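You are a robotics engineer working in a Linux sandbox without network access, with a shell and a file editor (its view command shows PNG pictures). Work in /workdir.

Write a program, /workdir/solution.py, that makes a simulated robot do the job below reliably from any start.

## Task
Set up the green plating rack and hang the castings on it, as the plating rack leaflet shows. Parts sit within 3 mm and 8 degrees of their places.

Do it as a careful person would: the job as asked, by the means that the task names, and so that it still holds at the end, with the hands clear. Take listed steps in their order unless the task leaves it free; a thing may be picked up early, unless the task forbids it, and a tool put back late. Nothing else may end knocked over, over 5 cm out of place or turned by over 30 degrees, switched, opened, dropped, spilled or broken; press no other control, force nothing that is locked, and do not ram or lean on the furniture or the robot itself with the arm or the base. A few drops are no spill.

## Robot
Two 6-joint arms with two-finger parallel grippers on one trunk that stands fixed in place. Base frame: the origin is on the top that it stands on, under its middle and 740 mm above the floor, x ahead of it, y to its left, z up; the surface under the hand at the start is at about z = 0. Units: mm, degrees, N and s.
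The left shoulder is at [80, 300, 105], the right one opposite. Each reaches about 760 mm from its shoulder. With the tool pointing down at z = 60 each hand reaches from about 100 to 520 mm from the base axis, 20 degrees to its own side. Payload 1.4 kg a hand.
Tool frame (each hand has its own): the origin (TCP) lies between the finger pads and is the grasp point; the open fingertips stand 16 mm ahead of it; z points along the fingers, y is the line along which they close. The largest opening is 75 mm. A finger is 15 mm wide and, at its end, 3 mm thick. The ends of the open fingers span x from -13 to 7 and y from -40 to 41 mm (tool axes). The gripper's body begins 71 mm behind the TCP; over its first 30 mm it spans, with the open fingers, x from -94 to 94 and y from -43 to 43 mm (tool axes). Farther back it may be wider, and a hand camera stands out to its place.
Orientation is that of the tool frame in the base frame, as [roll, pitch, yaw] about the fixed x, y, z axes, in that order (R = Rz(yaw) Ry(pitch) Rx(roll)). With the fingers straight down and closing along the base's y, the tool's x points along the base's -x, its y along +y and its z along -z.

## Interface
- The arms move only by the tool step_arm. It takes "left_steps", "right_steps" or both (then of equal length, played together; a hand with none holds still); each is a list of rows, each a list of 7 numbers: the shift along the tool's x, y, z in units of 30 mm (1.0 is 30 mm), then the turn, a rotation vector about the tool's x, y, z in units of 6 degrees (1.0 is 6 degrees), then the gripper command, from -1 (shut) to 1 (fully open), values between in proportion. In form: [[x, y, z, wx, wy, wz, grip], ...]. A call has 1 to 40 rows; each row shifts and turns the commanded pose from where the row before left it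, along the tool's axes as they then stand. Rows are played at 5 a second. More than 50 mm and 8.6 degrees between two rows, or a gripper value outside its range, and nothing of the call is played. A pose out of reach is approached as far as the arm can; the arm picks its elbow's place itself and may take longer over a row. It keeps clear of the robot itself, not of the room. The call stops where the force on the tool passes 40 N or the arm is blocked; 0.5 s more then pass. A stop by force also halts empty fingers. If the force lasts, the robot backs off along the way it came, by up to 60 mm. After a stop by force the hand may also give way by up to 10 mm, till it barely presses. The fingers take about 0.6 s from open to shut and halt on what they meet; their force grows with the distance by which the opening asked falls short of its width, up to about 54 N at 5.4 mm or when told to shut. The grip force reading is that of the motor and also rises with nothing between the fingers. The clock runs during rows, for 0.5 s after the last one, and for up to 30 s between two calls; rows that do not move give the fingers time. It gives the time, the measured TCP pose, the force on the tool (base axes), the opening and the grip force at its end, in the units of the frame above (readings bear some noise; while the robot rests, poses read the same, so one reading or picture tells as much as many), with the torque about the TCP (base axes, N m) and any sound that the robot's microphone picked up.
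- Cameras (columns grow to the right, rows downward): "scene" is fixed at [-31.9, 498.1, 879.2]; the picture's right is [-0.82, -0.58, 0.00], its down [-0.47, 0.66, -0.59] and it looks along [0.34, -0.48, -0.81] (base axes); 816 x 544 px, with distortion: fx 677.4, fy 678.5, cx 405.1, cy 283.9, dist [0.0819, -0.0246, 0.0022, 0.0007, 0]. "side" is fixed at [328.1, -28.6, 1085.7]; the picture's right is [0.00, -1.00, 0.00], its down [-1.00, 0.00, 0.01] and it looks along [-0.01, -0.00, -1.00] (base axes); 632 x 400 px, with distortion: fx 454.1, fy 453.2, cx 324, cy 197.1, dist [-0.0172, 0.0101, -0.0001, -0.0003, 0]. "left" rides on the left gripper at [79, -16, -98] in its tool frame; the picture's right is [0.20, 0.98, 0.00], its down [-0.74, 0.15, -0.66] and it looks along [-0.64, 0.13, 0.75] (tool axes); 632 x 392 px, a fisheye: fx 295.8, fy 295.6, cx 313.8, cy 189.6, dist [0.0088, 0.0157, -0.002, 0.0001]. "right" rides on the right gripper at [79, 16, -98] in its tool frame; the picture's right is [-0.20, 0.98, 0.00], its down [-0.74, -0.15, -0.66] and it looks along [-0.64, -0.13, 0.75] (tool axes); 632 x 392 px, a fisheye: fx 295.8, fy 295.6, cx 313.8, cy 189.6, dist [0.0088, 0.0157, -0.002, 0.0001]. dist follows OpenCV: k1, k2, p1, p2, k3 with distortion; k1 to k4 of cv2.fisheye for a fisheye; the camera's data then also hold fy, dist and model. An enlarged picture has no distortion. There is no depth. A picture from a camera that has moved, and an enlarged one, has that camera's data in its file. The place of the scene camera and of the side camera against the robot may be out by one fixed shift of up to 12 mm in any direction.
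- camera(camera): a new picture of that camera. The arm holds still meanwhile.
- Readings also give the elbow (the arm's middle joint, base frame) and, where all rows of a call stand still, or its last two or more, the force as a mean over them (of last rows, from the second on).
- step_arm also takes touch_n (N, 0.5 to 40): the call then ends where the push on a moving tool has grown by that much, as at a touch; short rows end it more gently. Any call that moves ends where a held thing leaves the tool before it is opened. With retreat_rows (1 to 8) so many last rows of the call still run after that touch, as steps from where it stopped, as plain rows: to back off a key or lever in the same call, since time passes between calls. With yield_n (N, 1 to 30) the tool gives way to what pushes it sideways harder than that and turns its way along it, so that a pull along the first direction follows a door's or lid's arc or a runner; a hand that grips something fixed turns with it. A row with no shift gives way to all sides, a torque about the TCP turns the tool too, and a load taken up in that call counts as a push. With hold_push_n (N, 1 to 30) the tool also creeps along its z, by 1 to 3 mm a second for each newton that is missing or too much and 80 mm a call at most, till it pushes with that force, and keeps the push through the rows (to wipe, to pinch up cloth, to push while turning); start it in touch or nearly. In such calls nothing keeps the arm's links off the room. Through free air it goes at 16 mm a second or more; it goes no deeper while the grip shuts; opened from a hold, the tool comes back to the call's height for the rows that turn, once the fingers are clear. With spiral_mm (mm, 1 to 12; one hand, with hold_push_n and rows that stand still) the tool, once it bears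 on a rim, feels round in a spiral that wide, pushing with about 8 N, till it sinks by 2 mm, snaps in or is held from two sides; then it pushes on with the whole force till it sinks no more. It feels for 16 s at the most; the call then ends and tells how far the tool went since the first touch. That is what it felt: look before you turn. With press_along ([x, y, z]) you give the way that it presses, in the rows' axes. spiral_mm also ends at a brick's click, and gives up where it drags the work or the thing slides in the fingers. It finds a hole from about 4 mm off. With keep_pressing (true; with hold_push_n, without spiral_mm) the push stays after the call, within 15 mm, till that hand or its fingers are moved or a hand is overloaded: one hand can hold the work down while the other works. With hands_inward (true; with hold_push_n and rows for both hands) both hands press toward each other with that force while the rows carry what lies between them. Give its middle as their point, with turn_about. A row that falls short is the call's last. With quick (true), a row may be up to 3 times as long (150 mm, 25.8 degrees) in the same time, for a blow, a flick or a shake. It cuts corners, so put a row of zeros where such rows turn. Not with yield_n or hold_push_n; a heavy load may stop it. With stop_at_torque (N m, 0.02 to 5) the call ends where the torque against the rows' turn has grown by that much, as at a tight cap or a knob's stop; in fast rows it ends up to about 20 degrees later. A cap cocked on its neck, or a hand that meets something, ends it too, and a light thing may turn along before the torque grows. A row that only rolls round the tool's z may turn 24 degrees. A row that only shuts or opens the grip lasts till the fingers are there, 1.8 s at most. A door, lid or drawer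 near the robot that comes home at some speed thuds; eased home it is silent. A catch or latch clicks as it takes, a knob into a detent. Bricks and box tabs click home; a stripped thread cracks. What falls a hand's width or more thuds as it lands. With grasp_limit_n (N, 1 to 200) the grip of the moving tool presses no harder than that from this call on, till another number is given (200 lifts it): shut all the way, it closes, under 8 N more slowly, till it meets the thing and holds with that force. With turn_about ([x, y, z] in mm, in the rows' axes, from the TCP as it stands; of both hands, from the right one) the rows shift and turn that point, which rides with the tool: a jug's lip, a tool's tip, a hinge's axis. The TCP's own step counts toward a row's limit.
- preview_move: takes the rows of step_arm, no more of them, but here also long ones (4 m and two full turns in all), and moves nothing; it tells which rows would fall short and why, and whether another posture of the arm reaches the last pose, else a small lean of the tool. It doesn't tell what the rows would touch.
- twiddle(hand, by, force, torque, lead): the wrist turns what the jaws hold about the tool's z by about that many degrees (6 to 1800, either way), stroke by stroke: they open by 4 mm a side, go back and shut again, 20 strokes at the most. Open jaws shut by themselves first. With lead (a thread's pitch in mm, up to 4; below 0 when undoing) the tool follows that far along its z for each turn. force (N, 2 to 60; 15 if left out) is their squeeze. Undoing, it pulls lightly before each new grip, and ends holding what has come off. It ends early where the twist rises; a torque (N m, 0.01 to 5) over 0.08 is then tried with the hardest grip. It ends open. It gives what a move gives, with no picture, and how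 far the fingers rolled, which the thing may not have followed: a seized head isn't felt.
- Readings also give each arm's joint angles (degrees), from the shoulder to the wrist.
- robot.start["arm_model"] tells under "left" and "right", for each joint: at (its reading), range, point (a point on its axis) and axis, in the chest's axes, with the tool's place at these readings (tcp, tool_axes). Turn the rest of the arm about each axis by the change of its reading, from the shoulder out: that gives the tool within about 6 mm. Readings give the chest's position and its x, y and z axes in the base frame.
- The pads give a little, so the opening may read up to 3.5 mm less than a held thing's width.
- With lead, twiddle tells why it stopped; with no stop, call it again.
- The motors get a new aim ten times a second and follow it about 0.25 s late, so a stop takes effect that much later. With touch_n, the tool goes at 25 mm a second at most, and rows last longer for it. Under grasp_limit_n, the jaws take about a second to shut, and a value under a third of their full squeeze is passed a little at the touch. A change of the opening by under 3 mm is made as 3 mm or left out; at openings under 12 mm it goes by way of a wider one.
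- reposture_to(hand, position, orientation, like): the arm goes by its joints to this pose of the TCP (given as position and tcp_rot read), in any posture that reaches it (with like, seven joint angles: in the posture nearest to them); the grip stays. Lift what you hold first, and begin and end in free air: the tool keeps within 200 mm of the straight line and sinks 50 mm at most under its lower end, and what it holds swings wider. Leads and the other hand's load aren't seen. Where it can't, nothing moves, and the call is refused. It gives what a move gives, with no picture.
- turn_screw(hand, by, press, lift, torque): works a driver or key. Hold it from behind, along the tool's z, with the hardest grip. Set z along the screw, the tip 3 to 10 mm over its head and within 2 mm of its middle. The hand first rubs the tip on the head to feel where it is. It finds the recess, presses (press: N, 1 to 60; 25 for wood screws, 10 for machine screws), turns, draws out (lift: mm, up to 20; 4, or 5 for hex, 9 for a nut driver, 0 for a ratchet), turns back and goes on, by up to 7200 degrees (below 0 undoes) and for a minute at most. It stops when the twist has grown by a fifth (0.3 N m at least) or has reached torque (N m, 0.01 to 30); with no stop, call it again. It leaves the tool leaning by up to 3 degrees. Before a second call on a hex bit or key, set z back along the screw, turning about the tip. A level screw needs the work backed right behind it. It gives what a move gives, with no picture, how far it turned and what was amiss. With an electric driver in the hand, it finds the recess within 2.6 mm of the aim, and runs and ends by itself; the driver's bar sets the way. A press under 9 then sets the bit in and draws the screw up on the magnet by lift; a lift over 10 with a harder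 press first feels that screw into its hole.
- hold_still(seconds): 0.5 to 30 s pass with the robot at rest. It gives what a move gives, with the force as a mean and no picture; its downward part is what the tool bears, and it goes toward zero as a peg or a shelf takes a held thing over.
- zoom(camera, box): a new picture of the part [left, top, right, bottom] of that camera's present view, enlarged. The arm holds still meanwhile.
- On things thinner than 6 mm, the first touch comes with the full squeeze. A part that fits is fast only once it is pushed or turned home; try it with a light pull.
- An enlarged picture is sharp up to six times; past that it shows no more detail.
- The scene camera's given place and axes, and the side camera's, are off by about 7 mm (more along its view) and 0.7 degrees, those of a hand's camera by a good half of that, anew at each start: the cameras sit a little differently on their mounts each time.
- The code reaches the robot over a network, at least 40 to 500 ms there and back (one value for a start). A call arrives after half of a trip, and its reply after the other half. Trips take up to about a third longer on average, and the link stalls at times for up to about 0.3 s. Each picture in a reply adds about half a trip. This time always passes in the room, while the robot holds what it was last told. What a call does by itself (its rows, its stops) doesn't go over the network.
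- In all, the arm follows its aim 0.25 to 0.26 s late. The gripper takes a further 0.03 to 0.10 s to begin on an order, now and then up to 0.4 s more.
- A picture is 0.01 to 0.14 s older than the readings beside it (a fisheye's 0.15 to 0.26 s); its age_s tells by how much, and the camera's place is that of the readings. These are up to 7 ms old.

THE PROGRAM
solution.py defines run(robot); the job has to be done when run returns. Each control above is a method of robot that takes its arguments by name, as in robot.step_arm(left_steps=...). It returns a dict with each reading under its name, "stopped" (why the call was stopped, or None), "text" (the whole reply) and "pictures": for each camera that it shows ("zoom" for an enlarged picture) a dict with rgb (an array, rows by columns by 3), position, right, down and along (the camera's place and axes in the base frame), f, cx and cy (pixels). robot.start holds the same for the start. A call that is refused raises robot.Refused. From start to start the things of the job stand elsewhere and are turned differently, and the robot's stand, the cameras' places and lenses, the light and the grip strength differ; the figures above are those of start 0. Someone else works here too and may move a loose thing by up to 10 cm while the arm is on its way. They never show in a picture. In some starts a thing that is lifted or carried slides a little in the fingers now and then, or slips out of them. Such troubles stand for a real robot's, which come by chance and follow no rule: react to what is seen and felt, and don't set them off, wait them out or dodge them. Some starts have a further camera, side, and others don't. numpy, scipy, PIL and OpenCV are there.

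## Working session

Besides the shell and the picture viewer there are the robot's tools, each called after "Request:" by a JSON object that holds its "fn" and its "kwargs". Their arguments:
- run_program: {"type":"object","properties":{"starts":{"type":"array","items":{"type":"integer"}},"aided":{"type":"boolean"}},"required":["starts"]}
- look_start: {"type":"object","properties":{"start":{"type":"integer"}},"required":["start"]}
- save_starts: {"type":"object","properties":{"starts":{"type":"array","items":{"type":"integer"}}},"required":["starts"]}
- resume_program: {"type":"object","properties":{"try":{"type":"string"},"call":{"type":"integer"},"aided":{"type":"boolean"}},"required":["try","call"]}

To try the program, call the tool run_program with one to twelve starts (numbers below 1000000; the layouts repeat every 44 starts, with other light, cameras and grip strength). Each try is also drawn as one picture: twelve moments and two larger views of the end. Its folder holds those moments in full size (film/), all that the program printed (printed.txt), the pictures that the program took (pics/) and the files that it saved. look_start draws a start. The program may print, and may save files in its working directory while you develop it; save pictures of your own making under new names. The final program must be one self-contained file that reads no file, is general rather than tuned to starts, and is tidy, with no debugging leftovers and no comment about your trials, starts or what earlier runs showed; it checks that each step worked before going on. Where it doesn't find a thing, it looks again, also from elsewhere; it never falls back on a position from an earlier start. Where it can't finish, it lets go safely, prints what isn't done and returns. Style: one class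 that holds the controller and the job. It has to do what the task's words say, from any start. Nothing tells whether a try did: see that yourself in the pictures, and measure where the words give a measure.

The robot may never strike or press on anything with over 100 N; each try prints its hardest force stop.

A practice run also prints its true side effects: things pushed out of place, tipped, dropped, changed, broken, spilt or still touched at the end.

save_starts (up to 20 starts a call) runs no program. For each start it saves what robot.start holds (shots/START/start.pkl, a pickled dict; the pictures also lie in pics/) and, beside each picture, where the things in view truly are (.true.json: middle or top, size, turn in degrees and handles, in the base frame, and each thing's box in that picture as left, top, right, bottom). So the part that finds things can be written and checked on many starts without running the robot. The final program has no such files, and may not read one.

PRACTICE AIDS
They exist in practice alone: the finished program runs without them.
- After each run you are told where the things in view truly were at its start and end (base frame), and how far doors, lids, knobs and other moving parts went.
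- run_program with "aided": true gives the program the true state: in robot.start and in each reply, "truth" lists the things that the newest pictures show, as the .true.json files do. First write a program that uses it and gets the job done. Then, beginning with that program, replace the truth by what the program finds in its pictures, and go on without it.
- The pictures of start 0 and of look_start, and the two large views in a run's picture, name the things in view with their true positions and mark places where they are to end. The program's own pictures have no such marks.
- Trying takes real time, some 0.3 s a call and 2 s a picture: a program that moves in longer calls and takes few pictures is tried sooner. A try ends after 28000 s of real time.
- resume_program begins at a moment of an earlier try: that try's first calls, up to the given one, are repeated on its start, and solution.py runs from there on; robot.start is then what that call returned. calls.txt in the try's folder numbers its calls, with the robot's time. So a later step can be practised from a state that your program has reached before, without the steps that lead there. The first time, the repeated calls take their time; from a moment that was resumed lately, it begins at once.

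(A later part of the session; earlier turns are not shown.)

Request:
{"fn": "run_program", "kwargs": {"starts": [541,544,549,545,534,530], "aided": true}}

```text
start 541: the program ran to its end; ended at 463 s after 227 calls; force stops 0; side effects: none; picture: runs/064_start541/film.png
truly, at the start (base frame, mm): plating rack frame middle [390.0, 40.0, 108.0], turned -90.0 degrees; pronged bar middle [381.0, 210.0, 9.0], turned -4.0 degrees; pronged bar middle [309.0, 270.0, 9.0], turned -1.0 degrees; pronged bar middle [311.0, 342.0, 9.0], turned 9.0 degrees; cast ring middle [379.0, -356.0, 12.0], turned 168.0 degrees; cast ring middle [278.0, 57.0, 12.0], turned -22.0 degrees; cast ring middle [96.0, 10.0, 12.0], turned -81.0 degrees; cast ring middle [303.0, -248.0, 12.0], turned 55.0 degrees; cast medium hoop middle [340.0, -197.0, 20.0], turned -93.0 degrees; cast medium hoop middle [380.0, -199.0, 20.0], turned -93.0 degrees; cast medium hoop middle [420.0, -201.0, 20.0], turned -93.0 degrees; cast medium hoop middle [460.0, -203.0, 20.0], turned -93.0 degrees; cast large hoop middle [342.0, -141.0, 23.0], turned -93.0 degrees; cast large hoop middle [382.0, -143.0, 23.0], turned -93.0 degrees; cast large hoop middle [422.0, -145.0, 23.0], turned -93.0 degrees; cast large hoop middle [462.0, -147.0, 23.0], turned -93.0 degrees
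truly, at the end (base frame, mm): plating rack frame middle [390.0, 40.0, 108.0], turned -90.0 degrees; pronged bar middle [319.0, 41.0, 71.0], turned -90.0 degrees; pronged bar middle [364.0, 41.0, 121.0], turned -90.0 degrees; pronged bar middle [409.0, 40.0, 171.0], turned -90.0 degrees; cast ring middle [379.0, -356.0, 12.0], turned 168.0 degrees; cast ring middle [278.0, 57.0, 12.0], turned -22.0 degrees; cast ring middle [96.0, 10.0, 12.0], turned -81.0 degrees; cast ring middle [303.0, -248.0, 12.0], turned 55.0 degrees; cast medium hoop middle [340.0, -197.0, 20.0], turned -93.0 degrees; cast medium hoop middle [380.0, -199.0, 20.0], turned -93.0 degrees; cast medium hoop middle [420.0, -201.0, 20.0], turned -93.0 degrees; cast medium hoop middle [460.0, -203.0, 20.0], turned -93.0 degrees; cast large hoop middle [342.0, -141.0, 23.0], turned -93.0 degrees; cast large hoop middle [382.0, -143.0, 23.0], turned -93.0 degrees; cast large hoop middle [422.0, -145.0, 23.0], turned -93.0 degrees; cast large hoop middle [462.0, -147.0, 23.0], turned -93.0 degrees
b1.0/1 b0.4/1 b1.1/2 r- r- r- r- m- m- m- m- l- l- l- l- h- h-

start 544: the program ran to its end; ended at 456 s after 245 calls; force stops 0; side effects: none; picture: runs/064_start544/film.png
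truly, at the start (base frame, mm): plating rack frame middle [390.0, 40.0, 108.0], turned -90.0 degrees; pronged bar middle [230.0, 204.0, 9.0], turned 0.0 degrees; pronged bar middle [309.0, 288.0, 9.0], turned -1.0 degrees; pronged bar middle [410.0, 351.0, 9.0], turned 172.0 degrees; cast ring middle [160.0, -48.0, 12.0], turned -150.0 degrees; cast ring middle [465.0, -129.0, 12.0], turned 75.0 degrees; cast ring middle [483.0, -225.0, 12.0], turned 118.0 degrees; cast ring middle [315.0, -290.0, 12.0], turned 31.0 degrees; cast medium hoop middle [290.0, -197.0, 20.0], turned -90.0 degrees; cast medium hoop middle [330.0, -197.0, 20.0], turned -90.0 degrees; cast medium hoop middle [370.0, -197.0, 20.0], turned -90.0 degrees; cast medium hoop middle [410.0, -197.0, 20.0], turned -90.0 degrees; cast large hoop middle [290.0, -141.0, 23.0], turned -90.0 degrees; cast large hoop middle [330.0, -141.0, 23.0], turned -90.0 degrees; cast large hoop middle [370.0, -141.0, 23.0], turned -90.0 degrees; cast large hoop middle [410.0, -141.0, 23.0], turned -90.0 degrees
truly, at the end (base frame, mm): plating rack frame middle [390.0, 40.0, 108.0], turned -90.0 degrees; pronged bar middle [319.0, 41.0, 71.0], turned -90.0 degrees; pronged bar middle [409.0, 40.0, 171.0], turned -90.0 degrees; pronged bar middle [364.0, 39.0, 121.0], turned -90.0 degrees; cast ring middle [160.0, -48.0, 12.0], turned -150.0 degrees; cast ring middle [465.0, -129.0, 12.0], turned 75.0 degrees; cast ring middle [483.0, -225.0, 12.0], turned 118.0 degrees; cast ring middle [315.0, -290.0, 12.0], turned 31.0 degrees; cast medium hoop middle [290.0, -197.0, 20.0], turned -90.0 degrees; cast medium hoop middle [330.0, -197.0, 20.0], turned -90.0 degrees; cast medium hoop middle [370.0, -197.0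, 20.0], turned -90.0 degrees; cast medium hoop middle [410.0, -197.0, 20.0], turned -90.0 degrees; cast large hoop middle [290.0, -141.0, 23.0], turned -90.0 degrees; cast large hoop middle [330.0, -141.0, 23.0], turned -90.0 degrees; cast large hoop middle [370.0, -141.0, 23.0], turned -90.0 degrees; cast large hoop middle [410.0, -141.0, 23.0], turned -90.0 degrees
b0.9/1 b1.1/1 b0.5/2 r- r- r- r- m- m- m- m- l- l- l- l- h- h-

start 549: the program ran to its end; ended at 400 s after 255 calls; force stops 0; side effects: none; picture: runs/064_start549/film.png
truly, at the start (base frame, mm): plating rack frame middle [390.0, 40.0, 108.0], turned -90.0 degrees; pronged bar middle [420.0, 209.0, 9.0], turned -5.0 degrees; pronged bar middle [307.0, 268.0, 9.0], turned -1.0 degrees; pronged bar middle [267.0, 318.0, 9.0], turned -1.0 degrees; cast ring middle [157.0, -177.0, 12.0], turned 105.0 degrees; cast ring middle [452.0, -118.0, 12.0], turned 30.0 degrees; cast ring middle [128.0, -51.0, 12.0], turned -68.0 degrees; cast ring middle [446.0, -346.0, 12.0], turned 41.0 degrees; cast medium hoop middle [308.0, -224.0, 20.0], turned -95.0 degrees; cast medium hoop middle [348.0, -227.0, 20.0], turned -95.0 degrees; cast medium hoop middle [388.0, -230.0, 20.0], turned -95.0 degrees; cast medium hoop middle [427.0, -234.0, 20.0], turned -95.0 degrees; cast large hoop middle [312.0, -168.0, 23.0], turned -95.0 degrees; cast large hoop middle [352.0, -171.0, 23.0], turned -95.0 degrees; cast large hoop middle [392.0, -175.0, 23.0], turned -95.0 degrees; cast large hoop middle [432.0, -178.0, 23.0], turned -95.0 degrees
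truly, at the end (base frame, mm): plating rack frame middle [390.0, 40.0, 108.0], turned -90.0 degrees; pronged bar middle [319.0, 41.0, 71.0], turned -90.0 degrees; pronged bar middle [409.0, 41.0, 171.0], turned -90.0 degrees; pronged bar middle [364.0, 41.0, 121.0], turned -90.0 degrees; cast ring middle [157.0, -177.0, 12.0], turned 105.0 degrees; cast ring middle [452.0, -118.0, 12.0], turned 30.0 degrees; cast ring middle [128.0, -51.0, 12.0], turned -68.0 degrees; cast ring middle [446.0, -346.0, 12.0], turned 41.0 degrees; cast medium hoop middle [308.0, -224.0, 20.0], turned -95.0 degrees; cast medium hoop middle [348.0, -227.0, 20.0], turned -95.0 degrees; cast medium hoop middle [388.0, -230.0, 20.0], turned -95.0 degrees; cast medium hoop middle [427.0, -234.0, 20.0], turned -95.0 degrees; cast large hoop middle [312.0, -168.0, 23.0], turned -95.0 degrees; cast large hoop middle [352.0, -171.0, 23.0], turned -95.0 degrees; cast large hoop middle [392.0, -175.0, 23.0], turned -95.0 degrees; cast large hoop middle [432.0, -178.0, 23.0], turned -95.0 degrees
b1.0/1 b0.6/1 b1.0/2 r- r- r- r- m- m- m- m- l- l- l- l- h- h-

start 545: the program ran to its end; ended at 415 s after 222 calls; force stops 0; side effects: none; picture: runs/064_start545/film.png
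truly, at the start (base frame, mm): plating rack frame middle [379.0, 45.0, 108.0], turned -82.0 degrees; pronged bar middle [355.0, 222.0, 9.0], turned -1.0 degrees; pronged bar middle [344.0, 280.0, 9.0], turned 7.0 degrees; pronged bar middle [383.0, 359.0, 9.0], turned 10.0 degrees; cast ring middle [435.0, -319.0, 12.0], turned -16.0 degrees; cast ring middle [113.0, -61.0, 12.0], turned 75.0 degrees; cast ring middle [116.0, 53.0, 12.0], turned -159.0 degrees; cast ring middle [148.0, -186.0, 12.0], turned -123.0 degrees; cast medium hoop middle [315.0, -189.0, 20.0], turned -91.0 degrees; cast medium hoop middle [355.0, -189.0, 20.0], turned -91.0 degrees; cast medium hoop middle [395.0, -190.0, 20.0], turned -91.0 degrees; cast medium hoop middle [435.0, -190.0, 20.0], turned -91.0 degrees; cast large hoop middle [316.0, -133.0, 23.0], turned -91.0 degrees; cast large hoop middle [356.0, -133.0, 23.0], turned -91.0 degrees; cast large hoop middle [396.0, -134.0, 23.0], turned -91.0 degrees; cast large hoop middle [436.0, -134.0, 23.0], turned -91.0 degrees
truly, at the end (base frame, mm): plating rack frame middle [379.0, 45.0, 108.0], turned -82.0 degrees; pronged bar middle [353.0, 42.0, 121.0], turned -82.0 degrees; pronged bar middle [308.0, 36.0, 71.0], turned -82.0 degrees; pronged bar middle [397.0, 49.0, 171.0], turned -82.0 degrees; cast ring middle [435.0, -319.0, 12.0], turned -16.0 degrees; cast ring middle [113.0, -61.0, 12.0], turned 75.0 degrees; cast ring middle [116.0, 53.0, 12.0], turned -159.0 degrees; cast ring middle [148.0, -186.0, 12.0], turned -123.0 degrees; cast medium hoop middle [315.0, -189.0, 20.0], turned -91.0 degrees; cast medium hoop middle [355.0, -189.0, 20.0], turned -91.0 degrees; cast medium hoop middle [395.0, -190.0,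 20.0], turned -91.0 degrees; cast medium hoop middle [435.0, -190.0, 20.0], turned -91.0 degrees; cast large hoop middle [316.0, -133.0, 23.0], turned -91.0 degrees; cast large hoop middle [356.0, -133.0, 23.0], turned -91.0 degrees; cast large hoop middle [396.0, -134.0, 23.0], turned -91.0 degrees; cast large hoop middle [436.0, -134.0, 23.0], turned -91.0 degrees
b1.0/1 b0.4/0 b1.4/2 r- r- r- r- m- m- m- m- l- l- l- l- h- h-

start 534: the program ran to its end; ended at 437 s after 210 calls; force stops 0; side effects: none; picture: runs/064_start534/film.png
truly, at the start (base frame, mm): plating rack frame middle [390.0, 90.0, 108.0], turned -90.0 degrees; pronged bar middle [379.0, 252.0, 9.0], turned 0.0 degrees; pronged bar middle [363.0, 362.0, 9.0], turned 0.0 degrees; pronged bar middle [320.0, 304.0, 9.0], turned 2.0 degrees; cast ring middle [453.0, -151.0, 12.0], turned 83.0 degrees; cast ring middle [171.0, 29.0, 12.0], turned -8.0 degrees; cast ring middle [446.0, -272.0, 12.0], turned -62.0 degrees; cast ring middle [406.0, -313.0, 12.0], turned -71.0 degrees; cast medium hoop middle [290.0, -147.0, 20.0], turned -90.0 degrees; cast medium hoop middle [330.0, -147.0, 20.0], turned -90.0 degrees; cast medium hoop middle [370.0, -147.0, 20.0], turned -90.0 degrees; cast medium hoop middle [410.0, -147.0, 20.0], turned -90.0 degrees; cast large hoop middle [290.0, -91.0, 23.0], turned -90.0 degrees; cast large hoop middle [330.0, -91.0, 23.0], turned -90.0 degrees; cast large hoop middle [370.0, -91.0, 23.0], turned -90.0 degrees; cast large hoop middle [410.0, -91.0, 23.0], turned -90.0 degrees
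truly, at the end (base frame, mm): plating rack frame middle [390.0, 90.0, 108.0], turned -90.0 degrees; pronged bar middle [364.0, 91.0, 121.0], turned -90.0 degrees; pronged bar middle [319.0, 91.0, 71.0], turned -90.0 degrees; pronged bar middle [409.0, 91.0, 171.0], turned -90.0 degrees; cast ring middle [453.0, -151.0, 12.0], turned 83.0 degrees; cast ring middle [171.0, 29.0, 12.0], turned -8.0 degrees; cast ring middle [446.0, -272.0, 12.0], turned -62.0 degrees; cast ring middle [406.0, -313.0, 12.0], turned -71.0 degrees; cast medium hoop middle [290.0, -147.0, 20.0], turned -90.0 degrees; cast medium hoop middle [330.0, -147.0, 20.0], turned -90.0 degrees; cast medium hoop middle [370.0, -147.0, 20.0], turned -90.0 degrees; cast medium hoop middle [410.0, -147.0, 20.0], turned -90.0 degrees; cast large hoop middle [290.0, -91.0, 23.0], turned -90.0 degrees; cast large hoop middle [330.0, -91.0, 23.0], turned -90.0 degrees; cast large hoop middle [370.0, -91.0, 23.0], turned -90.0 degrees; cast large hoop middle [410.0, -91.0, 23.0], turned -90.0 degrees
b0.3/1 b0.3/1 b1.0/0 r- r- r- r- m- m- m- m- l- l- l- l- h- h-

start 530: the program ran to its end; ended at 747 s after 380 calls; force stops 0; side effects: none; picture: runs/064_start530/film.png
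truly, at the start (base frame, mm): plating rack frame middle [364.0, 27.0, 108.0], turned -90.0 degrees; pronged bar middle [302.0, 200.0, 9.0], turned -2.0 degrees; pronged bar middle [324.0, 263.0, 9.0], turned -1.0 degrees; pronged bar middle [392.0, 356.0, 9.0], turned -14.0 degrees; cast ring middle [244.0, -49.0, 12.0], turned -162.0 degrees; cast ring middle [182.0, -226.0, 12.0], turned 60.0 degrees; cast ring middle [369.0, -308.0, 12.0], turned 91.0 degrees; cast ring middle [399.0, -319.0, 12.0], turned -92.0 degrees; cast medium hoop middle [275.0, -197.0, 20.0], turned -92.0 degrees; cast medium hoop middle [315.0, -198.0, 20.0], turned -92.0 degrees; cast medium hoop middle [355.0, -199.0, 20.0], turned -92.0 degrees; cast medium hoop middle [395.0, -200.0, 20.0], turned -92.0 degrees; cast large hoop middle [277.0, -141.0, 23.0], turned -92.0 degrees; cast large hoop middle [317.0, -142.0, 23.0], turned -92.0 degrees; cast large hoop middle [356.0, -143.0, 23.0], turned -92.0 degrees; cast large hoop middle [396.0, -144.0, 23.0], turned -92.0 degrees
truly, at the end (base frame, mm): plating rack frame middle [364.0, 27.0, 108.0], turned -90.0 degrees; pronged bar middle [293.0, 28.0, 71.0], turned -90.0 degrees; pronged bar middle [338.0, 28.0, 121.0], turned -90.0 degrees; pronged bar middle [383.0, 28.0, 171.0], turned -90.0 degrees; cast ring middle [244.0, -49.0, 12.0], turned -162.0 degrees; cast ring middle [182.0, -226.0, 12.0], turned 60.0 degrees; cast ring middle [369.0, -308.0, 12.0], turned 91.0 degrees; cast ring middle [399.0, -319.0, 12.0], turned -92.0 degrees; cast medium hoop middle [275.0, -197.0, 20.0], turned -92.0 degrees; cast medium hoop middle [315.0, -198.0, 20.0], turned -92.0 degrees; cast medium hoop middle [355.0, -199.0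, 20.0], turned -92.0 degrees; cast medium hoop middle [395.0, -200.0, 20.0], turned -92.0 degrees; cast large hoop middle [277.0, -141.0, 23.0], turned -92.0 degrees; cast large hoop middle [317.0, -142.0, 23.0], turned -92.0 degrees; cast large hoop middle [356.0, -143.0, 23.0], turned -92.0 degrees; cast large hoop middle [396.0, -144.0, 23.0], turned -92.0 degrees
b0.9/1 b0.5/1 b1.0/2 r- r- r- r- m- m- m- m- l- l- l- l- h- h-
```

```bash
cd /workdir && for s in 541 544 549 545 534 530; do echo "== $s"; ./lg.sh 64.$s | awk '/recover/{f=1} f' | grep -E -- "-> (left|right)|held|PRINT|seen|BLOCK|refit" | cut -c1-100 | head -$([ $s = 530 ] && echo 70 || echo 14); done
```

```text
== 541
[181] -> left [309 349 9.] grasp [0 -1 14 127 127 .] via (array([395., 280., 9.]), 90) 10.4
[190] fit#180 held cbar .89 n111 [-.31 .82 1.41 .88 .16 .07]
[197] -> left [396 280 9.] grasp [0 42 11 104 104 -38.] via False 8.4
[206] fit#183 held cbar .88 n228 [-.57 -.18 .27 .21 -.14 -.15]
[210] fit#185 held cbar .80 n192 [-.21 0 -.11 0 -.06 -.11]
[213] fit#188 held cbar .84 n178 [.06 -.05 -.03 -.05 -.18 .]
[213] fit#189 refit cbar .76 n267 [.02 .09 .67 -.34 -.85 .05]
[213] seen True [0 -4.9 28.8] TRUE [-.1 -5 27.9 0 3.]
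[219] fit#192 held cbar .88 n141 [-.07 .14 -.45 .51 .18 -.1]
[219] fit#193 refit cbar .91 n287 [-.15 -.63 .39 -.44 -.64 .12]
[219] seen True [-.8 .2 .8] TRUE [-.1 0 -.1 0 1.]
[223] fit#197 refit cbar .89 n309 [.26 -.77 .36 .56 -1.53 .48]
== 544
[199] -> left [323 285 9.] grasp [0 -1 14 127 127 .] via (array([395., 200., 9.]), 90) 13.1
[208] fit#188 held cbar .94 n118 [-.11 -.14 .4 1.06 .02 .27]
[215] -> left [395 199 9.] grasp [0 33 12 101 101 -42.] via False 10.7
[224] fit#191 held cbar .78 n225 [-.38 -.31 1.06 -.07 -.23 -.05]
[228] fit#193 held cbar .90 n185 [-.26 -.16 -.12 .06 -.06 -.24]
[231] fit#196 held cbar .93 n172 [.05 .07 .07 .03 0 .03]
[231] fit#197 refit cbar .90 n220 [.06 -.64 .17 -.25 -.98 -.02]
[231] seen True [-.1 -6.1 33.6] TRUE [-.1 -6 32.9 0 3.]
[237] fit#200 held cbar .89 n132 [-.16 .03 -.27 .23 .14 -.16]
[237] fit#201 refit cbar .91 n282 [-.03 .26 .66 -.2 -.67 .25]
[237] seen True [-.8 .3 1.2] TRUE [-.1 0 .9 0 1.]
[241] fit#205 refit cbar .95 n301 [-.33 -.31 .44 -.32 -1.38 .02]
== 549
[208] -> left [309 274 9.] grasp [0 -1 14 127 127 .] via (array([170., 120., 9.]), 90) 15.5
[218] fit#227 held cbar .96 n107 [-.36 .74 1.18 1.04 .14 .11]
[225] -> left [170 119 9.] grasp [0 36 12 108 108 -33.] via False 13.1
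[234] fit#230 held cbar .77 n185 [0 .45 .23 .02 .06 -.15]
[238] fit#232 held cbar .75 n135 [-.55 1.71 .38 .68 -.02 .13]
[241] fit#235 held cbar .78 n153 [-.06 .9 .29 .28 .13 .18]
[241] fit#236 refit cbar .94 n279 [.04 -.39 .24 -.31 -1.15 -.06]
[241] seen True [.7 -3.7 27.] TRUE [.9 -4 26.9 0 3.]
[247] fit#239 held cbar .82 n132 [-.06 .59 .21 .16 .17 -.03]
[247] fit#240 refit cbar .93 n285 [-.1 -.59 .15 -.26 -.69 .06]
[247] seen True [-.7 .8 1.4] TRUE [-.1 1 .9 0 1.]
[251] fit#244 refit cbar .98 n308 [-.63 -.11 -.3 -.42 -.92 -.11]
== 545
[190] -> left [396 355 9.] grasp [0 51 12 108 108 -33.] via False 11.6
[199] fit#194 held cbar .92 n212 [-.38 -.55 .55 -.24 -.23 -.17]
[202] fit#196 held cbar .79 n184 [-.36 .34 -3.37 3.23 .02 -.13]
[205] fit#199 held cbar .79 n191 [-.07 .43 .12 .07 -.01 .04]
[205] fit#200 refit cbar .96 n259 [.15 -.18 .42 -.32 -.94 .13]
[205] seen True [.4 -5 28.7] TRUE [.4 -4.8 27.9 0 3.]
[213] fit#203 held cbar .76 n160 [-.16 .64 -.05 .4 .06 -.04]
[213] fit#204 refit cbar .95 n300 [.21 -.79 .31 -.46 -.58 .08]
[213] seen True [-.9 .9 2.6] TRUE [-.7 1.5 1.9 0 1.]
[217] fit#208 refit cbar .98 n315 [-.2 -1.16 -1.11 .33 -1.41 -.04]
== 534
[161] -> left [329 304 9.] grasp [0 -1 14 127 127 .] via (array([350., 360., 9.]), 90) 12.7
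[171] fit#178 held cbar .85 n123 [-.14 .17 -.77 -.23 .26 .03]
[179] -> left [350 360 9.] grasp [0 23 13 98 98 -45.] via False 10.4
[188] fit#181 held cbar .84 n273 [-.08 -.68 -.29 .08 -.43 -.11]
[191] fit#183 held cbar .91 n186 [-.48 .79 .06 .23 -.08 .11]
[194] fit#186 held cbar .92 n175 [.02 .32 .03 .06 -.05 .08]
[194] fit#187 refit cbar .90 n218 [-.16 -.25 -.38 -.04 .32 -.08]
[194] seen True [.8 -5 25.8] TRUE [.9 -6 25.9 0 3.]
[201] fit#190 held cbar .94 n156 [.12 -.67 .16 -.14 -.03 -.04]
[201] fit#191 refit cbar .95 n231 [.06 .48 .12 -.01 .04 .19]
[201] seen True [-.3 1 1.1] TRUE [-.1 1 .9 0 1.]
[205] fit#195 refit cbar .95 n255 [-.03 -.35 -.09 -.13 -.18 .06]
== 530
[167] -> left [409 363 3.] grasp [-14 3 0 69 69 69.] via False 17.6
[171] PRINT the bar is not where it was 
[194] -> left [438 292 3.] grasp [-14 55 0 69 69 69.] via False 15.3
[204] fit#267 held cbar .98 n85 [-1.44 .48 0 .39 -.69 -.47]
[208] fit#270 held cbar .96 n90 [-.1 -.32 -.25 .17 -1.66 -.85]
[211] fit#274 held cbar .02 n63 [-2.86 -.08 .89 -.3 -.64 -.17]
[211] fit#275 held cbar .94 n49 [4.58 .36 -3.93 3.59 .56 2.4]
[211] fit#276 refit cbar .80 n137 [9.62 2.82 3.45 -3.62 -1.22 13.56]
[211] seen True [0 -4.5 29.4] TRUE [-.1 -4 29.9 2 4.]
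[215] BLOCKED [-.2 -.5 5.2 .3 -.7 -.1] TRUE [-1.1 -4 19.9 1 3.] F [-1.6, 2.7, 3.6]
[219] fit#278 held cbar .99 n84 [-1.39 -.58 -.64 .84 -2.96 -1.15]
[222] fit#281 held cbar .99 n83 [.42 .06 .17 -.07 -.86 .48]
[222] fit#282 refit cbar .81 n139 [.32 .68 .81 -.72 1.62 .51]
[222] seen True [-.2 -4.1 27.6] TRUE [-.1 -4 27.9 2 7.]
[229] BLOCKED [1 -3.5 11 -3.2 -1.2 -.5] TRUE [-.1 -2 10.9 0 5.] F [2.0, -2.0, 2.8]
[233] fit#284 held cbar .61 n59 [-2.19 .02 .38 .26 -.13 .14]
[233] fit#285 held cbar .02 n55 [4.63 -.38 -4.7 4.26 .15 2.35]
[233] fit#286 held cbar .17 n77 [-5.39 1.13 3.69 -3.24 -.22 -3.25]
[233] fit#287 held cbar .75 n61 [6.16 2.06 -7.31 7.46 -.06 5.86]
[236] fit#288 held cbar .98 n100 [-.14 -.67 -.35 .43 -.93 .03]
[239] fit#290 held cbar .42 n65 [-2.72 .5 .82 -.15 -.09 -.38]
[239] fit#291 held cbar .00 n48 [4.58 -.05 -4.46 3.88 .09 2.13]
[239] fit#292 held cbar .13 n91 [-5.77 1.01 4.36 -3.8 -.19 -3.32]
[239] fit#293 held cbar .90 n51 [2.08 -.33 -6.59 7.2 .02 3.56]
[242] fit#294 held cbar .98 n101 [.14 -.02 .02 -.02 .01 .11]
[245] fit#296 held cbar .36 n66 [-2.74 .49 .82 -.14 -.1 -.38]
[245] fit#297 held cbar .87 n54 [4.28 .21 -4.29 3.89 .16 2.36]
[248] fit#298 held cbar .98 n101 [.04 -.02 0 0 -.01 .02]
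[248] PRINT the bar does not go into its seat 
[277] -> left [347 243 3.] grasp [-14 55 0 69 69 69.] via False 14.3
[287] fit#344 held cbar .95 n85 [-1.29 .06 -.08 .41 -1.11 -.65]
[291] fit#346 held cbar .95 n92 [.02 -.28 -.27 .13 -2.5 -.74]
[294] fit#349 held cbar .00 n53 [2.72 .04 -.81 .29 .49 .16]
[294] fit#350 held cbar .00 n44 [4.42 .39 -3.96 3.6 .45 2.29]
[294] fit#351 held cbar .32 n84 [-3.52 .13 4.29 -3.99 -.12 -1.33]
[294] fit#352 held cbar 1.00 n44 [4.03 .14 -6.76 6.92 .07 3.94]
[294] fit#353 refit cbar .01 n165 [12.98 .28 2.13 -2.01 .19 10.65]
[294] seen True [-23.7 .1 25.2] TRUE [.9 -3 30.9 2 5.]
[298] BLOCKED [-4.1 -3.2 .4 1.4 -.8 -6.6] TRUE [9.9 -8 31.9 8 10.] F [-3.0, 2.7, -.1]
[303] PRINT the bar does not go into its seat 
[313] PRINT the left arm stopped: a row fell short 
[329] -> left [288 228 3.] grasp [-14 55 0 69 69 69.] via False 14.7
[339] fit#391 held cbar .93 n87 [-1.56 -.53 -.04 .52 -1.96 -.25]
[343] fit#393 held cbar .97 n102 [.16 -.13 -.27 .08 -4.95 -.42]
[346] fit#396 held cbar .97 n65 [.75 .01 .57 -.36 .24 1.94]
[346] fit#397 refit cbar .74 n129 [-2.66 .81 .22 -.2 2.01 -1.91]
[346] seen True [-.6 -4 31.] TRUE [-.1 -4 31.9 1 8.]
[354] fit#400 held cbar .73 n30 [.35 -.28 -.01 -.08 -2.49 .31]
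[354] fit#401 refit cbar .90 n211 [-1.03 -.01 .77 -.62 2.57 -.71]
[354] seen True [-.6 -.1 7.4] TRUE [-.1 0 6.9 0 4.]
[360] fit#403 held cbar .95 n58 [-1.91 .42 .39 .04 .08 -.18]
[363] fit#406 held cbar 1.00 n54 [2.99 -.16 -.93 .25 -.62 .14]
[363] fit#407 refit cbar .89 n131 [-.02 .47 .1 -.05 1.3 .76]
[363] seen True [3.6 -4.4 30.5] TRUE [2.9 -5 30.9 1 4.]
[371] fit#410 held cbar .33 n33 [-.32 .12 -1.27 1.52 -2.47 -.22]
[371] fit#411 held cbar .57 n30 [-1.24 .95 -2.19 2.57 -.11 -.94]
[371] fit#412 held cbar .51 n37 [.16 -.18 .76 -.87 -2.25 .18]
[371] fit#413 held cbar .61 n36 [.88 -1.02 -1.72 1.63 -2.07 .58]
[371] fit#414 held cbar .23 n84 [-.63 -.04 2.39 -2.54 -.71 -.8]
[371] fit#415 held cbar .45 n74 [2.28 -.67 -3.89 3.64 -1.57 1.44]
[371] fit#416 held cbar .15 n104 [-3.43 -.16 3.39 -3.76 -.49 -5.32]
[371] fit#417 held cbar .32 n68 [.04 .05 -5.44 6.11 .04 .48]
[371] fit#418 held cbar .11 n159 [3.97 -.64 -.18 -.08 -.34 3.32]
[371] fit#419 held cbar .43 n82 [.8 -.05 -6.08 6.44 1.02 .92]
[371] fit#420 held cbar .11 n145 [1.59 .09 2.13 -2.16 .6 1.51]
[371] fit#421 refit cbar .95 n201 [14.63 .25 1.92 -1.99 .58 15.51]
[371] seen True [-.9 -.1 1.2] TRUE [-.1 1 .9 0 3.]
[375] fit#425 refit cbar .96 n270 [-.29 .42 1.01 -.41 -1.05 .15]
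```

```bash
cd /workdir && python3 v.py s400 r64.530 270 274 275 276 284 290 349 353; sed -n '/def masked_for/,/^$/p' src/p4.py; grep -n "fits" src/dbg.txt | cut -c1-420; sed -n '/^def grasp(/,/^TURNING/p' src/p3.py
```

```text
    def masked_for(self, view, part):
        """What hides a part in a view, or would be taken for it."""
        mask, colour = np.zeros_like(view.hidden), SHAPES[part.kind].colour
        for thing in self.things:
            if thing is not part:
                shape = SHAPES[thing.kind]
                alike = colour == shape.colour or {colour, shape.colour} == {'copper', 'gold'}
                paint(view, shape.hulls, thing.pose, mask, None if alike else part.pose[:3, 3])
        return grown(mask, 2) | view.hidden

5:LOG=open('log.txt','w');T0=time.time();D=Bag(near=0,tc=0,tm={},rack=None,n=0,calls=0,t=0,fits=[],obs=[],mv=[])
24:    who=next(n for i in range(2,9) if (n:=sys._getframe(i).f_code.co_name) not in('<genexpr>','tipped','likeliest','fit','best_fit'));k=next((k for k,s in [*SHAPES.items(),('cbar',CLOSE_UPS['bar'])] if s is shape),shape.colour);n=len(D.fits)
26:    D.fits.append(dict(v=view.id,kind=k,who=who,pose=r.pose,guess=guess,cov=cov,cam=view.pose.copy(),score=r.score,count=r.count,hidden=cv2.imencode('.png',hidden)[1]))
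66:        for v in views: D.fits.append(dict(v=v.id,kind=t.kind,who='review',pose=r.pose,guess=t.pose,cov=None,cam=v.pose.copy(),score=r.score,count=r.count,hidden=cv2.imencode('.png',s.masked_for(v,t))[1]))
93:        pickle.dump(dict(fits=D.fits,mv=D.mv,st=st,truth=getattr(D,'truth',None)),open('dbg.pkl','wb'))
def grasp(at, tilt, pad_x, pad_z, width, cost, askew=np.eye(4)):
    """A tool pose in a part's frame: down on to `at`, tilted toward its x, with that spot of the pads on it.

    Fingers that come `askew` turn the part square with them as they close; `righting` is that turn in the tool's frame.
    """
    tool = frame(ry=180 - tilt) @ frame(-pad_x, 0, -pad_z)
    return Bag(pose=at @ askew @ tool, width=width, cost=cost, righting=inv(tool) @ askew @ tool)


def righted(way):
    return Bag(pose=way.pose @ inv(way.righting), width=way.width)


def released_at(kind, pose, way):
    """Where to let go of a part so that it comes to lie at `pose`.  A bar or hook held by its faces topples over."""
    if kind == 'hook' and abs(way.pose[1, 1]) > .9:
        return frame(z=2.5) @ pose @ frame(rz=50 * np.sign(pose[2, 1]))
    if kind != 'bar' or way.width > 10 or abs(pose[2, 0]) < .9:
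        return pose
    side = np.sign(way.pose[2, 2])
    return pose @ frame(3, 0, 9 * side, ry=55 * side) @ frame(-3, 0, -9 * side)


def grasps(kind):
    if kind in RADIUS:
        deep = {'ring': (.5, 11), 'medium hoop': (1, 12), 'large hoop': (0, 11.8)}[kind]
        ways = [(tilt, *deep) for tilt in (45, 39, 32, 54, 20, 5, -15)]
        ways += [(62, -2.3, 13.7), (70, -1.5, 14.2), (80, -.5, 14), (90, 1, 13.7)]
        return [grasp(np.eye(4), *way, 2 * RADIUS[kind], abs(way[0] - 43) / 10) for way in ways]
    if kind == 'bar':
        ways = [(60, 14), (60, 24), (60, 2), (55, -12), (45, 14), (45, 25), (45, 34), (30, 34), (35, 40), (25, 45),
                (15, 49)]
        from_above = [grasp(frame(0, end * along, max(1.5, tilt / 2 - 20), rz=-90 * end), tilt, 1, 12, 6,
                            abs(tilt - 14) / 15 + (60 - along) / 15) for along, tilt in ways for end in (1, -1)]
        return from_above + [grasp(frame(0, end * along, ry=-90) @ frame(rz=-90 * end), tilt, 1, 14, 18,
                                   abs(tilt - 10) / 15 + 3 - along / 20)
                             for along in (56, 4) for tilt in (-12, 0, 15, 30) for end in (1, -1)]
    return [grasp(frame(rx=90 * face) @ frame(rz=90 * face * end), tilt, 1 + 1.5 * end, 13, 11.8, abs(tilt + 20) / 15)
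            for tilt in (-20, -10, 0, 15) for face in (1, -1) for end in (1, -1)]


def shifting_grasps(kind):
    """Further grasps, which serve only to move a part out of a narrow place."""
    if kind in RADIUS:
        return ([grasp(frame(z=RADIUS[kind] - 2, rz=90), tilt, 1, 12.5, 7, 2) for tilt in (0, 30, -25)]
                + [grasp(frame(z=RADIUS[kind] - 4, rz=90), 0, 0, 11.5, 7, 16 + abs(lean) / 5,
                         frame(rz=turn) @ frame(rx=lean))
                   for turn in (0, -30, 30) for lean in (0, -18, 18) if turn or lean]
                + [grasp(np.eye(4), -32, .5, 11, 2 * RADIUS[kind], 3)])
    if kind == 'bar':
        by_pose = {(0, 0): [(0, 0), (0, -20), (30, 0), (30, -20), (55, -10), (95, -10), (-85, 25), (-105, 14),
                            (-105, 40)],
                   (180, 0): [(-4, 0), (-4, 25), (-56, 10), (48, 0)],
                   (180, 28): [(-4, 5), (48, 5), (-56, 25), (98, 5), (98, -20), (-100, 20)]}
        by_faces = [grasp(frame(ry=over) @ frame(0, -end * along, 1.5, rz=-90 * end), tilt, 1, 12, 6,
                          1 + abs(along) / 20 + lean / 14, frame(rx=lean * end))
                    for (over, lean), ways in by_pose.items() for along, tilt in ways for end in (1, -1)]
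        return by_faces + [grasp(frame(0, end * along, ry=-90) @ frame(rz=-90 * end), tilt, 1, 14, 18, abs(along) / 12)
                           for along, tilt in ((-52, -12), (-52, 25), (-100, 10), (100, 35)) for end in (1, -1)]
    spots = [(frame(), 11.8, 0)] + [(spot, 5.6, lean) for lean in (0, -25, 25) for spot in (
        frame(z=-18), frame(z=20), frame(3.8, 0, 35.2, ry=45), frame(13, 0, 39, ry=90), frame(26, 0, 22))]
    ways = [(spot @ frame(rz=lean) @ frame(rx=90 * face) @ frame(rz=90), width, lean)
            for spot, width, lean in spots for face in (1, -1)]
    ways += [(frame(26, 0, 21, rz=lean) @ frame(ry=90), 5.6, lean) for lean in (0, -20, 20)]
    return [grasp(at @ frame(rz=turn), tilt, 1 + tilt / 15, 14, width,
                  1 + abs(tilt) / 30 + 3 * (width < 6) + abs(lean) / 12)
            for at, width, lean in ways for tilt in (0, -30, 35) for turn in (0, 180)]


def likenesses(kind):
    """The turns that leave a part as it is."""
    if kind not in RADIUS:
        return np.eye(4)[None]
    return np.array([frame(rz=flip) @ frame(rx=roll) for flip in (0, 180) for roll in range(0, 360, 9)])


PARTS = ['bar', *RADIUS, 'hook']
GRASPS = {kind: grasps(kind) for kind in PARTS}
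TURNING_GRASPS = [grasp(frame(z=2, rz=way), tilt, 1.5, 12, 11.8, abs(tilt - 45) / 15)
```

View /workdir/m.png

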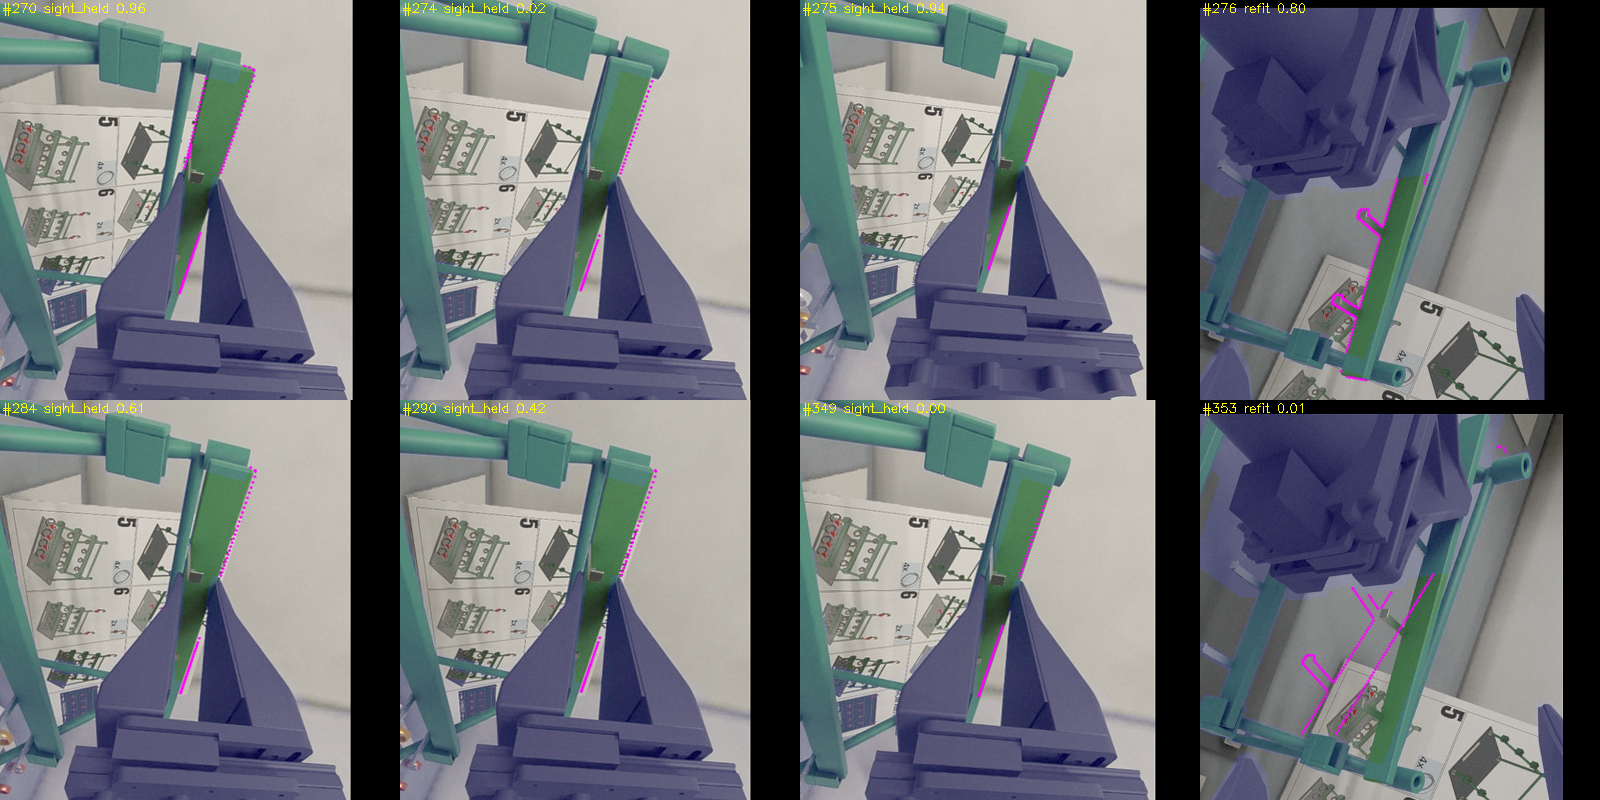

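```bash
cd /workdir && cat > a104.py <<'EOF'
from v import *
import gc,collections
H=collections.defaultdict(list)
for r in sys.argv[1:]:
  for d in sorted(glob.glob(f'runs/{int(r):03d}_*')):
    name=f"{r}.{d.split('start')[1]}"
    try: D=load(name)
    except Exception as e: continue
    seen=set()
    for n,f in enumerate(D['fits']):
        if f['who'] in('sight_held','sight_at_rack') and f['v'] not in seen:
            seen.add(f['v']);f,v,h,sh=fitview(D,n);m=outline(v,sh,f['guess'],h)[2]
            if len(m): H[f['who'],f['kind']].append((norm(m.mean(0)),len(m),f['score'],name,n))
    del D;gc.collect()
for k,L in H.items():
    a=np.array([l[0] for l in L]);print(k,len(L),np.histogram(a,np.linspace(0,1,11))[0],[f'{l[3]}#{l[4]} {l[0]:.2f} n{l[1]} s{l[2]:.2f}' for l in sorted(L) if l[0]>.6][:40])
EOF
python3 a104.py 64 57 55 54
```

```text
('sight_held', 'cbar') 547 [219 171  93  21  13   5   1   7   5  12] ['57.199#83 0.61 n34 s0.88', '57.199#176 0.71 n69 s1.00', '54.109#1105 0.73 n55 s0.02', '54.109#389 0.74 n57 s0.02', '57.199#80 0.74 n41 s0.88', '54.109#328 0.76 n71 s0.09', '57.208#120 0.79 n63 s0.93', '54.109#226 0.80 n64 s0.00', '54.109#1264 0.80 n77 s0.97', '54.109#588 0.82 n73 s0.18', '54.99#629 0.83 n56 s0.87', '54.112#442 0.84 n9 s0.00', '55.154#124 0.90 n51 s1.00', '64.530#278 0.94 n64 s0.99', '57.199#173 0.98 n62 s1.00', '64.530#403 0.99 n56 s0.95', '64.530#284 0.99 n60 s0.61', '64.530#290 0.99 n60 s0.42', '64.530#296 0.99 n60 s0.36', '64.530#410 1.00 n28 s0.33', '57.199#180 1.00 n32 s0.48', '64.530#406 1.00 n49 s1.00', '64.530#274 1.00 n56 s0.02', '64.530#396 1.00 n58 s0.97', '64.530#349 1.00 n57 s0.00']
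('sight_at_rack', 'cbar') 104 [ 7 32 17 29 15  0  1  1  0  2] ['64.530#424 0.66 n53 s0.84', '57.199#194 0.77 n113 s0.79', '55.154#128 0.92 n109 s0.98', '57.208#124 0.93 n106 s0.99']
('sight_held', 'ring') 286 [225  56   5   0   0   0   0   0   0   0] []
('sight_at_rack', 'ring') 98 [22 75  0  0  1  0  0  0  0  0] []
('sight_held', 'medium hoop') 279 [273   5   0   0   0   1   0   0   0   0] []
('sight_at_rack', 'medium hoop') 96 [60 31  0  0  2  3  0  0  0  0] []
('sight_held', 'large hoop') 287 [268   2   0   4   8   4   0   0   0   1] ['57.207#296 0.94 n25 s0.93']
('sight_at_rack', 'large hoop') 102 [78 14  0  0  0  5  4  0  1  0] ['57.207#316 0.61 n57 s1.00', '57.218#321 0.62 n61 s0.87', '55.151#410 0.62 n58 s0.93', '55.157#370 0.63 n59 s0.67', '57.199#436 0.83 n23 s0.00']
('sight_held', 'hook') 260 [ 18  27  47 129  23  14   2   0   0   0] ['57.218#405 0.60 n28 s0.87', '55.151#517 0.62 n30 s0.93']
('sight_at_rack', 'hook') 94 [85  9  0  0  0  0  0  0  0  0] []
```

```bash
cd /workdir && grep -n "BLEED" src/*.py; cat > e1.py <<'EOF'
from ed import *
rep('''            rows -= weights @ rows / (weights.sum() + BLEED[shape.colour] ** -2)
            information = rows.T @ (rows * weights[:, None]) + prior
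            pull = rows.T @ (weights * misses) - prior @ twist(inv(guess) @ pose)
''','''            telling = (rows - weights @ rows / (weights.sum() + BLEED[shape.colour] ** -2)).T * weights
            information = telling @ rows + prior
            pull = telling @ misses - prior @ twist(inv(guess) @ pose)
''')
EOF
python3 e1.py; cat > a105.py <<'EOF'
from v import *
import gc,collections
for name,ns in {'54.109':[1105,389,328,226,1264,588],'54.99':[629],'64.530':[278,403,284,290,296,410,406,274,396,349],'57.199':[173,180,194]}.items():
    D=load(name)
    for n in ns:
        f,v,h,sh=fitview(D,n);r=fit(v,sh,f['guess'],f['cov'],h)
        print(name,n,f"{f['score']:.2f}",twist(inv(f['guess'])@f['pose']).round(1),f"-> {r.score:.2f}",twist(inv(f['guess'])@r.pose).round(1))
EOF
python3 a105.py
```

```text
src/p2.py:7:BLEED = {**dict.fromkeys(EDGE_STRENGTH, 1.), 'dark': .02}
src/p2.py:172:            rows -= weights @ rows / (weights.sum() + BLEED[shape.colour] ** -2)
54.109 1105 0.02 [-4.4  0.9  0.5 -0.2 -0.7 -2.1] -> 1.00 [-4.   1.8 -1.4  1.  -0.3 -1.4]
54.109 389 0.02 [-3.5  0.5  0.4 -0.1 -0.5 -1.8] -> 0.87 [-3.5  1.4 -1.4  1.1 -0.  -1.3]
54.109 328 0.09 [ 3.2 -1.8  0.2 -0.2  0.2  3.1] -> 0.89 [-1.6  0.  -0.2  0.2 -0.4  0.7]
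54.109 226 0.00 [-3.8  0.5 -0.6  0.6 -0.6 -1.4] -> 1.00 [-0.6  0.6 -1.2  0.8 -0.1  0.5]
54.109 1264 0.97 [-2.5  0.7 -1.1  0.8  0.3 -0.6] -> 0.97 [-2.2  0.9 -1.2  0.8  0.2 -0.4]
54.109 588 0.18 [ 0.3  0.2  0.7 -0.3 -0.7  1.4] -> 0.88 [ 0.3  0.5 -1.7  1.1 -0.   1.6]
54.99 629 0.87 [-1.   2.4 -0.3 -1.  -0.7 -4.9] -> 0.75 [-0.7  2.4 -0.2 -0.9 -0.7 -5.2]
64.530 278 0.99 [-1.4 -0.6 -0.6  0.8 -3.  -1.2] -> 1.00 [-1.3 -0.6 -0.6  0.8 -3.  -1.1]
64.530 403 0.95 [-1.9  0.4  0.4  0.   0.1 -0.2] -> 1.00 [ 1.5 -0.2 -0.6  0.3 -0.1  0.3]
64.530 284 0.61 [-2.2  0.   0.4  0.3 -0.1  0.1] -> 1.00 [ 1.1 -0.6 -0.7  0.5  0.1  0.6]
64.530 290 0.42 [-2.7  0.5  0.8 -0.2 -0.1 -0.4] -> 1.00 [ 0.9 -0.1 -0.3  0.1  0.   0.2]
64.530 296 0.36 [-2.7  0.5  0.8 -0.1 -0.1 -0.4] -> 1.00 [ 0.8 -0.2 -0.3  0.2  0.   0.1]
64.530 410 0.33 [-0.3  0.1 -1.3  1.5 -2.5 -0.2] -> 0.76 [-0.2  0.2 -0.5  0.5 -3.  -0.3]
64.530 406 1.00 [ 3.  -0.2 -0.9  0.3 -0.6  0.1] -> 1.00 [ 2.5 -0.1 -0.8  0.2 -0.5  0.1]
64.530 274 0.02 [-2.9 -0.1  0.9 -0.3 -0.6 -0.2] -> 1.00 [ 0.3  0.  -0.1 -0.   0.1  0.1]
64.530 396 0.97 [ 0.8  0.   0.6 -0.4  0.2  1.9] -> 1.00 [ 0.1  0.  -0.   0.   0.   0. ]
64.530 349 0.00 [ 2.7  0.  -0.8  0.3  0.5  0.2] -> 1.00 [ 0.3  0.  -0.1  0.   0.   0.1]
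57.199 173 1.00 [ 0.4 -0.  -0.2  0.2  0.1  0.2] -> 1.00 [ 1.2 -0.2 -0.4  0.2  0.1  0.5]
57.199 180 0.48 [-0.  -0.   0.6 -0.7  0.8 -0.1] -> 0.88 [ 0.1 -0.1 -0.2  0.3  0.1  0.2]
57.199 194 0.79 [ 0.  -0.5  0.2 -0.7 -0.2  0. ] -> 0.75 [ 0.  -0.9  0.3 -0.8 -0.2  0. ]
```

```bash
cd /workdir && cat > a106.py <<'EOF'
from v import *
import collections,re
old=open('old/src_057/p2.py').read();i=old.index('def fit(');exec(old[i:old.index('def best_fit')].replace('def fit(','def oldfit('))
H=collections.defaultdict(list)
for name in ('57.199','57.185','55.154','55.161'):
    D=load(name)
    for n,f in enumerate(D['fits']):
        if f['cov'] is None or f['kind'] in('dark',): continue
        f,v,h,sh=fitview(D,n)
        try: a=oldfit(v,sh,f['guess'],f['cov'],h);b=fit(v,sh,f['guess'],f['cov'],h)
        except Exception as e: print(e);continue
        t=twist(inv(a.pose)@b.pose);H[f['who'],f['kind'],a.score>.5].append((norm(t[:3]),norm(t[3:]),b.score-a.score))
for k,L in sorted(H.items()):
    L=np.array(L);print(k,len(L),'med',np.median(L,0)[:2],'p95',np.percentile(L,95,0)[:2],'dscore',L[:,2].mean().round(3),L[:,2].min().round(2),L[:,2].max().round(2))
EOF
python3 a106.py
```

```text
('check_rack', 'frame', np.True_) 8 med [0. 0.] p95 [0. 0.] dscore 0.0 0.0 0.0
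('find_tray', 'large hoop', np.True_) 24 med [0. 0.] p95 [0.01 0.  ] dscore 0.0 -0.01 0.01
('find_tray', 'medium hoop', np.True_) 24 med [0. 0.] p95 [0. 0.] dscore 0.0 0.0 0.0
('gauged_view', 'green', np.True_) 42 med [0. 0.] p95 [0. 0.] dscore 0.0 -0.0 0.0
('refit', 'cbar', False) 5 med [0. 0.] p95 [2.12 0.06] dscore -0.005 -0.03 0.0
('refit', 'cbar', np.True_) 32 med [0. 0.] p95 [0. 0.] dscore 0.0 0.0 0.0
('refit', 'hook', False) 2 med [0. 0.] p95 [0. 0.] dscore 0.0 0.0 0.0
('refit', 'hook', np.True_) 37 med [0. 0.] p95 [0.   0.01] dscore 0.0 0.0 0.01
('refit', 'large hoop', False) 4 med [0. 0.] p95 [0. 0.] dscore 0.0 0.0 0.0
('refit', 'large hoop', np.True_) 39 med [0. 0.] p95 [0.07 0.  ] dscore -0.002 -0.08 0.07
('refit', 'medium hoop', np.False_) 3 med [0. 0.] p95 [0. 0.] dscore 0.0 0.0 0.0
('refit', 'medium hoop', np.True_) 39 med [0. 0.] p95 [0.01 0.  ] dscore -0.001 -0.04 0.0
('refit', 'ring', np.False_) 3 med [0. 0.] p95 [0. 0.] dscore 0.0 0.0 0.0
('refit', 'ring', np.True_) 46 med [0. 0.] p95 [0.01 0.  ] dscore 0.0 0.0 0.0
('sight_at_rack', 'cbar', np.False_) 2 med [0.26 0.03] p95 [0.41 0.04] dscore -0.022 -0.04 -0.0
('sight_at_rack', 'cbar', np.True_) 12 med [0. 0.] p95 [0.04 0.01] dscore 0.0 0.0 0.0
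('sight_at_rack', 'hook', np.True_) 15 med [0. 0.] p95 [0.01 0.01] dscore -0.001 -0.01 0.0
('sight_at_rack', 'large hoop', False) 3 med [0. 0.] p95 [0. 0.] dscore 0.0 0.0 0.0
('sight_at_rack', 'large hoop', np.True_) 16 med [0. 0.] p95 [0.01 0.  ] dscore 0.0 0.0 0.0
('sight_at_rack', 'medium hoop', np.True_) 16 med [0. 0.] p95 [0. 0.] dscore 0.0 0.0 0.0
('sight_at_rack', 'ring', np.True_) 17 med [0. 0.] p95 [0. 0.] dscore 0.0 0.0 0.0
('sight_held', 'cbar', np.False_) 10 med [1.37 1.59] p95 [4.03 3.43] dscore 0.437 -0.09 0.9
('sight_held', 'cbar', np.True_) 52 med [0. 0.] p95 [0.05 0.03] dscore 0.0 -0.02 0.02
('sight_held', 'hook', np.True_) 41 med [0. 0.] p95 [0.   0.01] dscore 0.0 0.0 0.0
('sight_held', 'large hoop', np.True_) 46 med [0. 0.] p95 [0.01 0.  ] dscore 0.0 -0.0 0.01
('sight_held', 'medium hoop', np.True_) 48 med [0. 0.] p95 [0.01 0.  ] dscore 0.0 -0.01 0.01
('sight_held', 'ring', np.False_) 1 med [0. 0.] p95 [0. 0.] dscore 0.0 0.0 0.0
('sight_held', 'ring', np.True_) 48 med [0. 0.] p95 [0. 0.] dscore 0.0 0.0 0.01
('sight_rack', 'green', np.False_) 52 med [0. 0.] p95 [0.44 0.15] dscore -0.001 -0.03 0.0
('sight_rack', 'green', np.True_) 567 med [0. 0.] p95 [0. 0.] dscore 0.0 -0.01 0.01
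```

```bash
cd /workdir && cat > t8.py <<'EOF'
NOSIDE=False;MAXBAD=40;ATTEMPTS=5
def main(j):
    for n in j.fixed: j.overview(n)
    for a in j.arms: j.attempt(j.raise_arm,a)
    j.get_ready()
    j.complete(j.seats[:2])
    j.survey();plan=j.plan(j.seats[2]);arm=plan.arm
    j.pick(arm,plan.thing,plan.grasp);pose=plan.thing.pose.copy();j.lift(arm)
    j.set_down(arm,[frame(0,y)@pose@frame(z=-6,ry=90) for y in (0,-30,-60)]);j.recover()
    j.complete(j.seats[:3])
EOF
./mk.sh t8.py
```

```text
2568 solution.py
```

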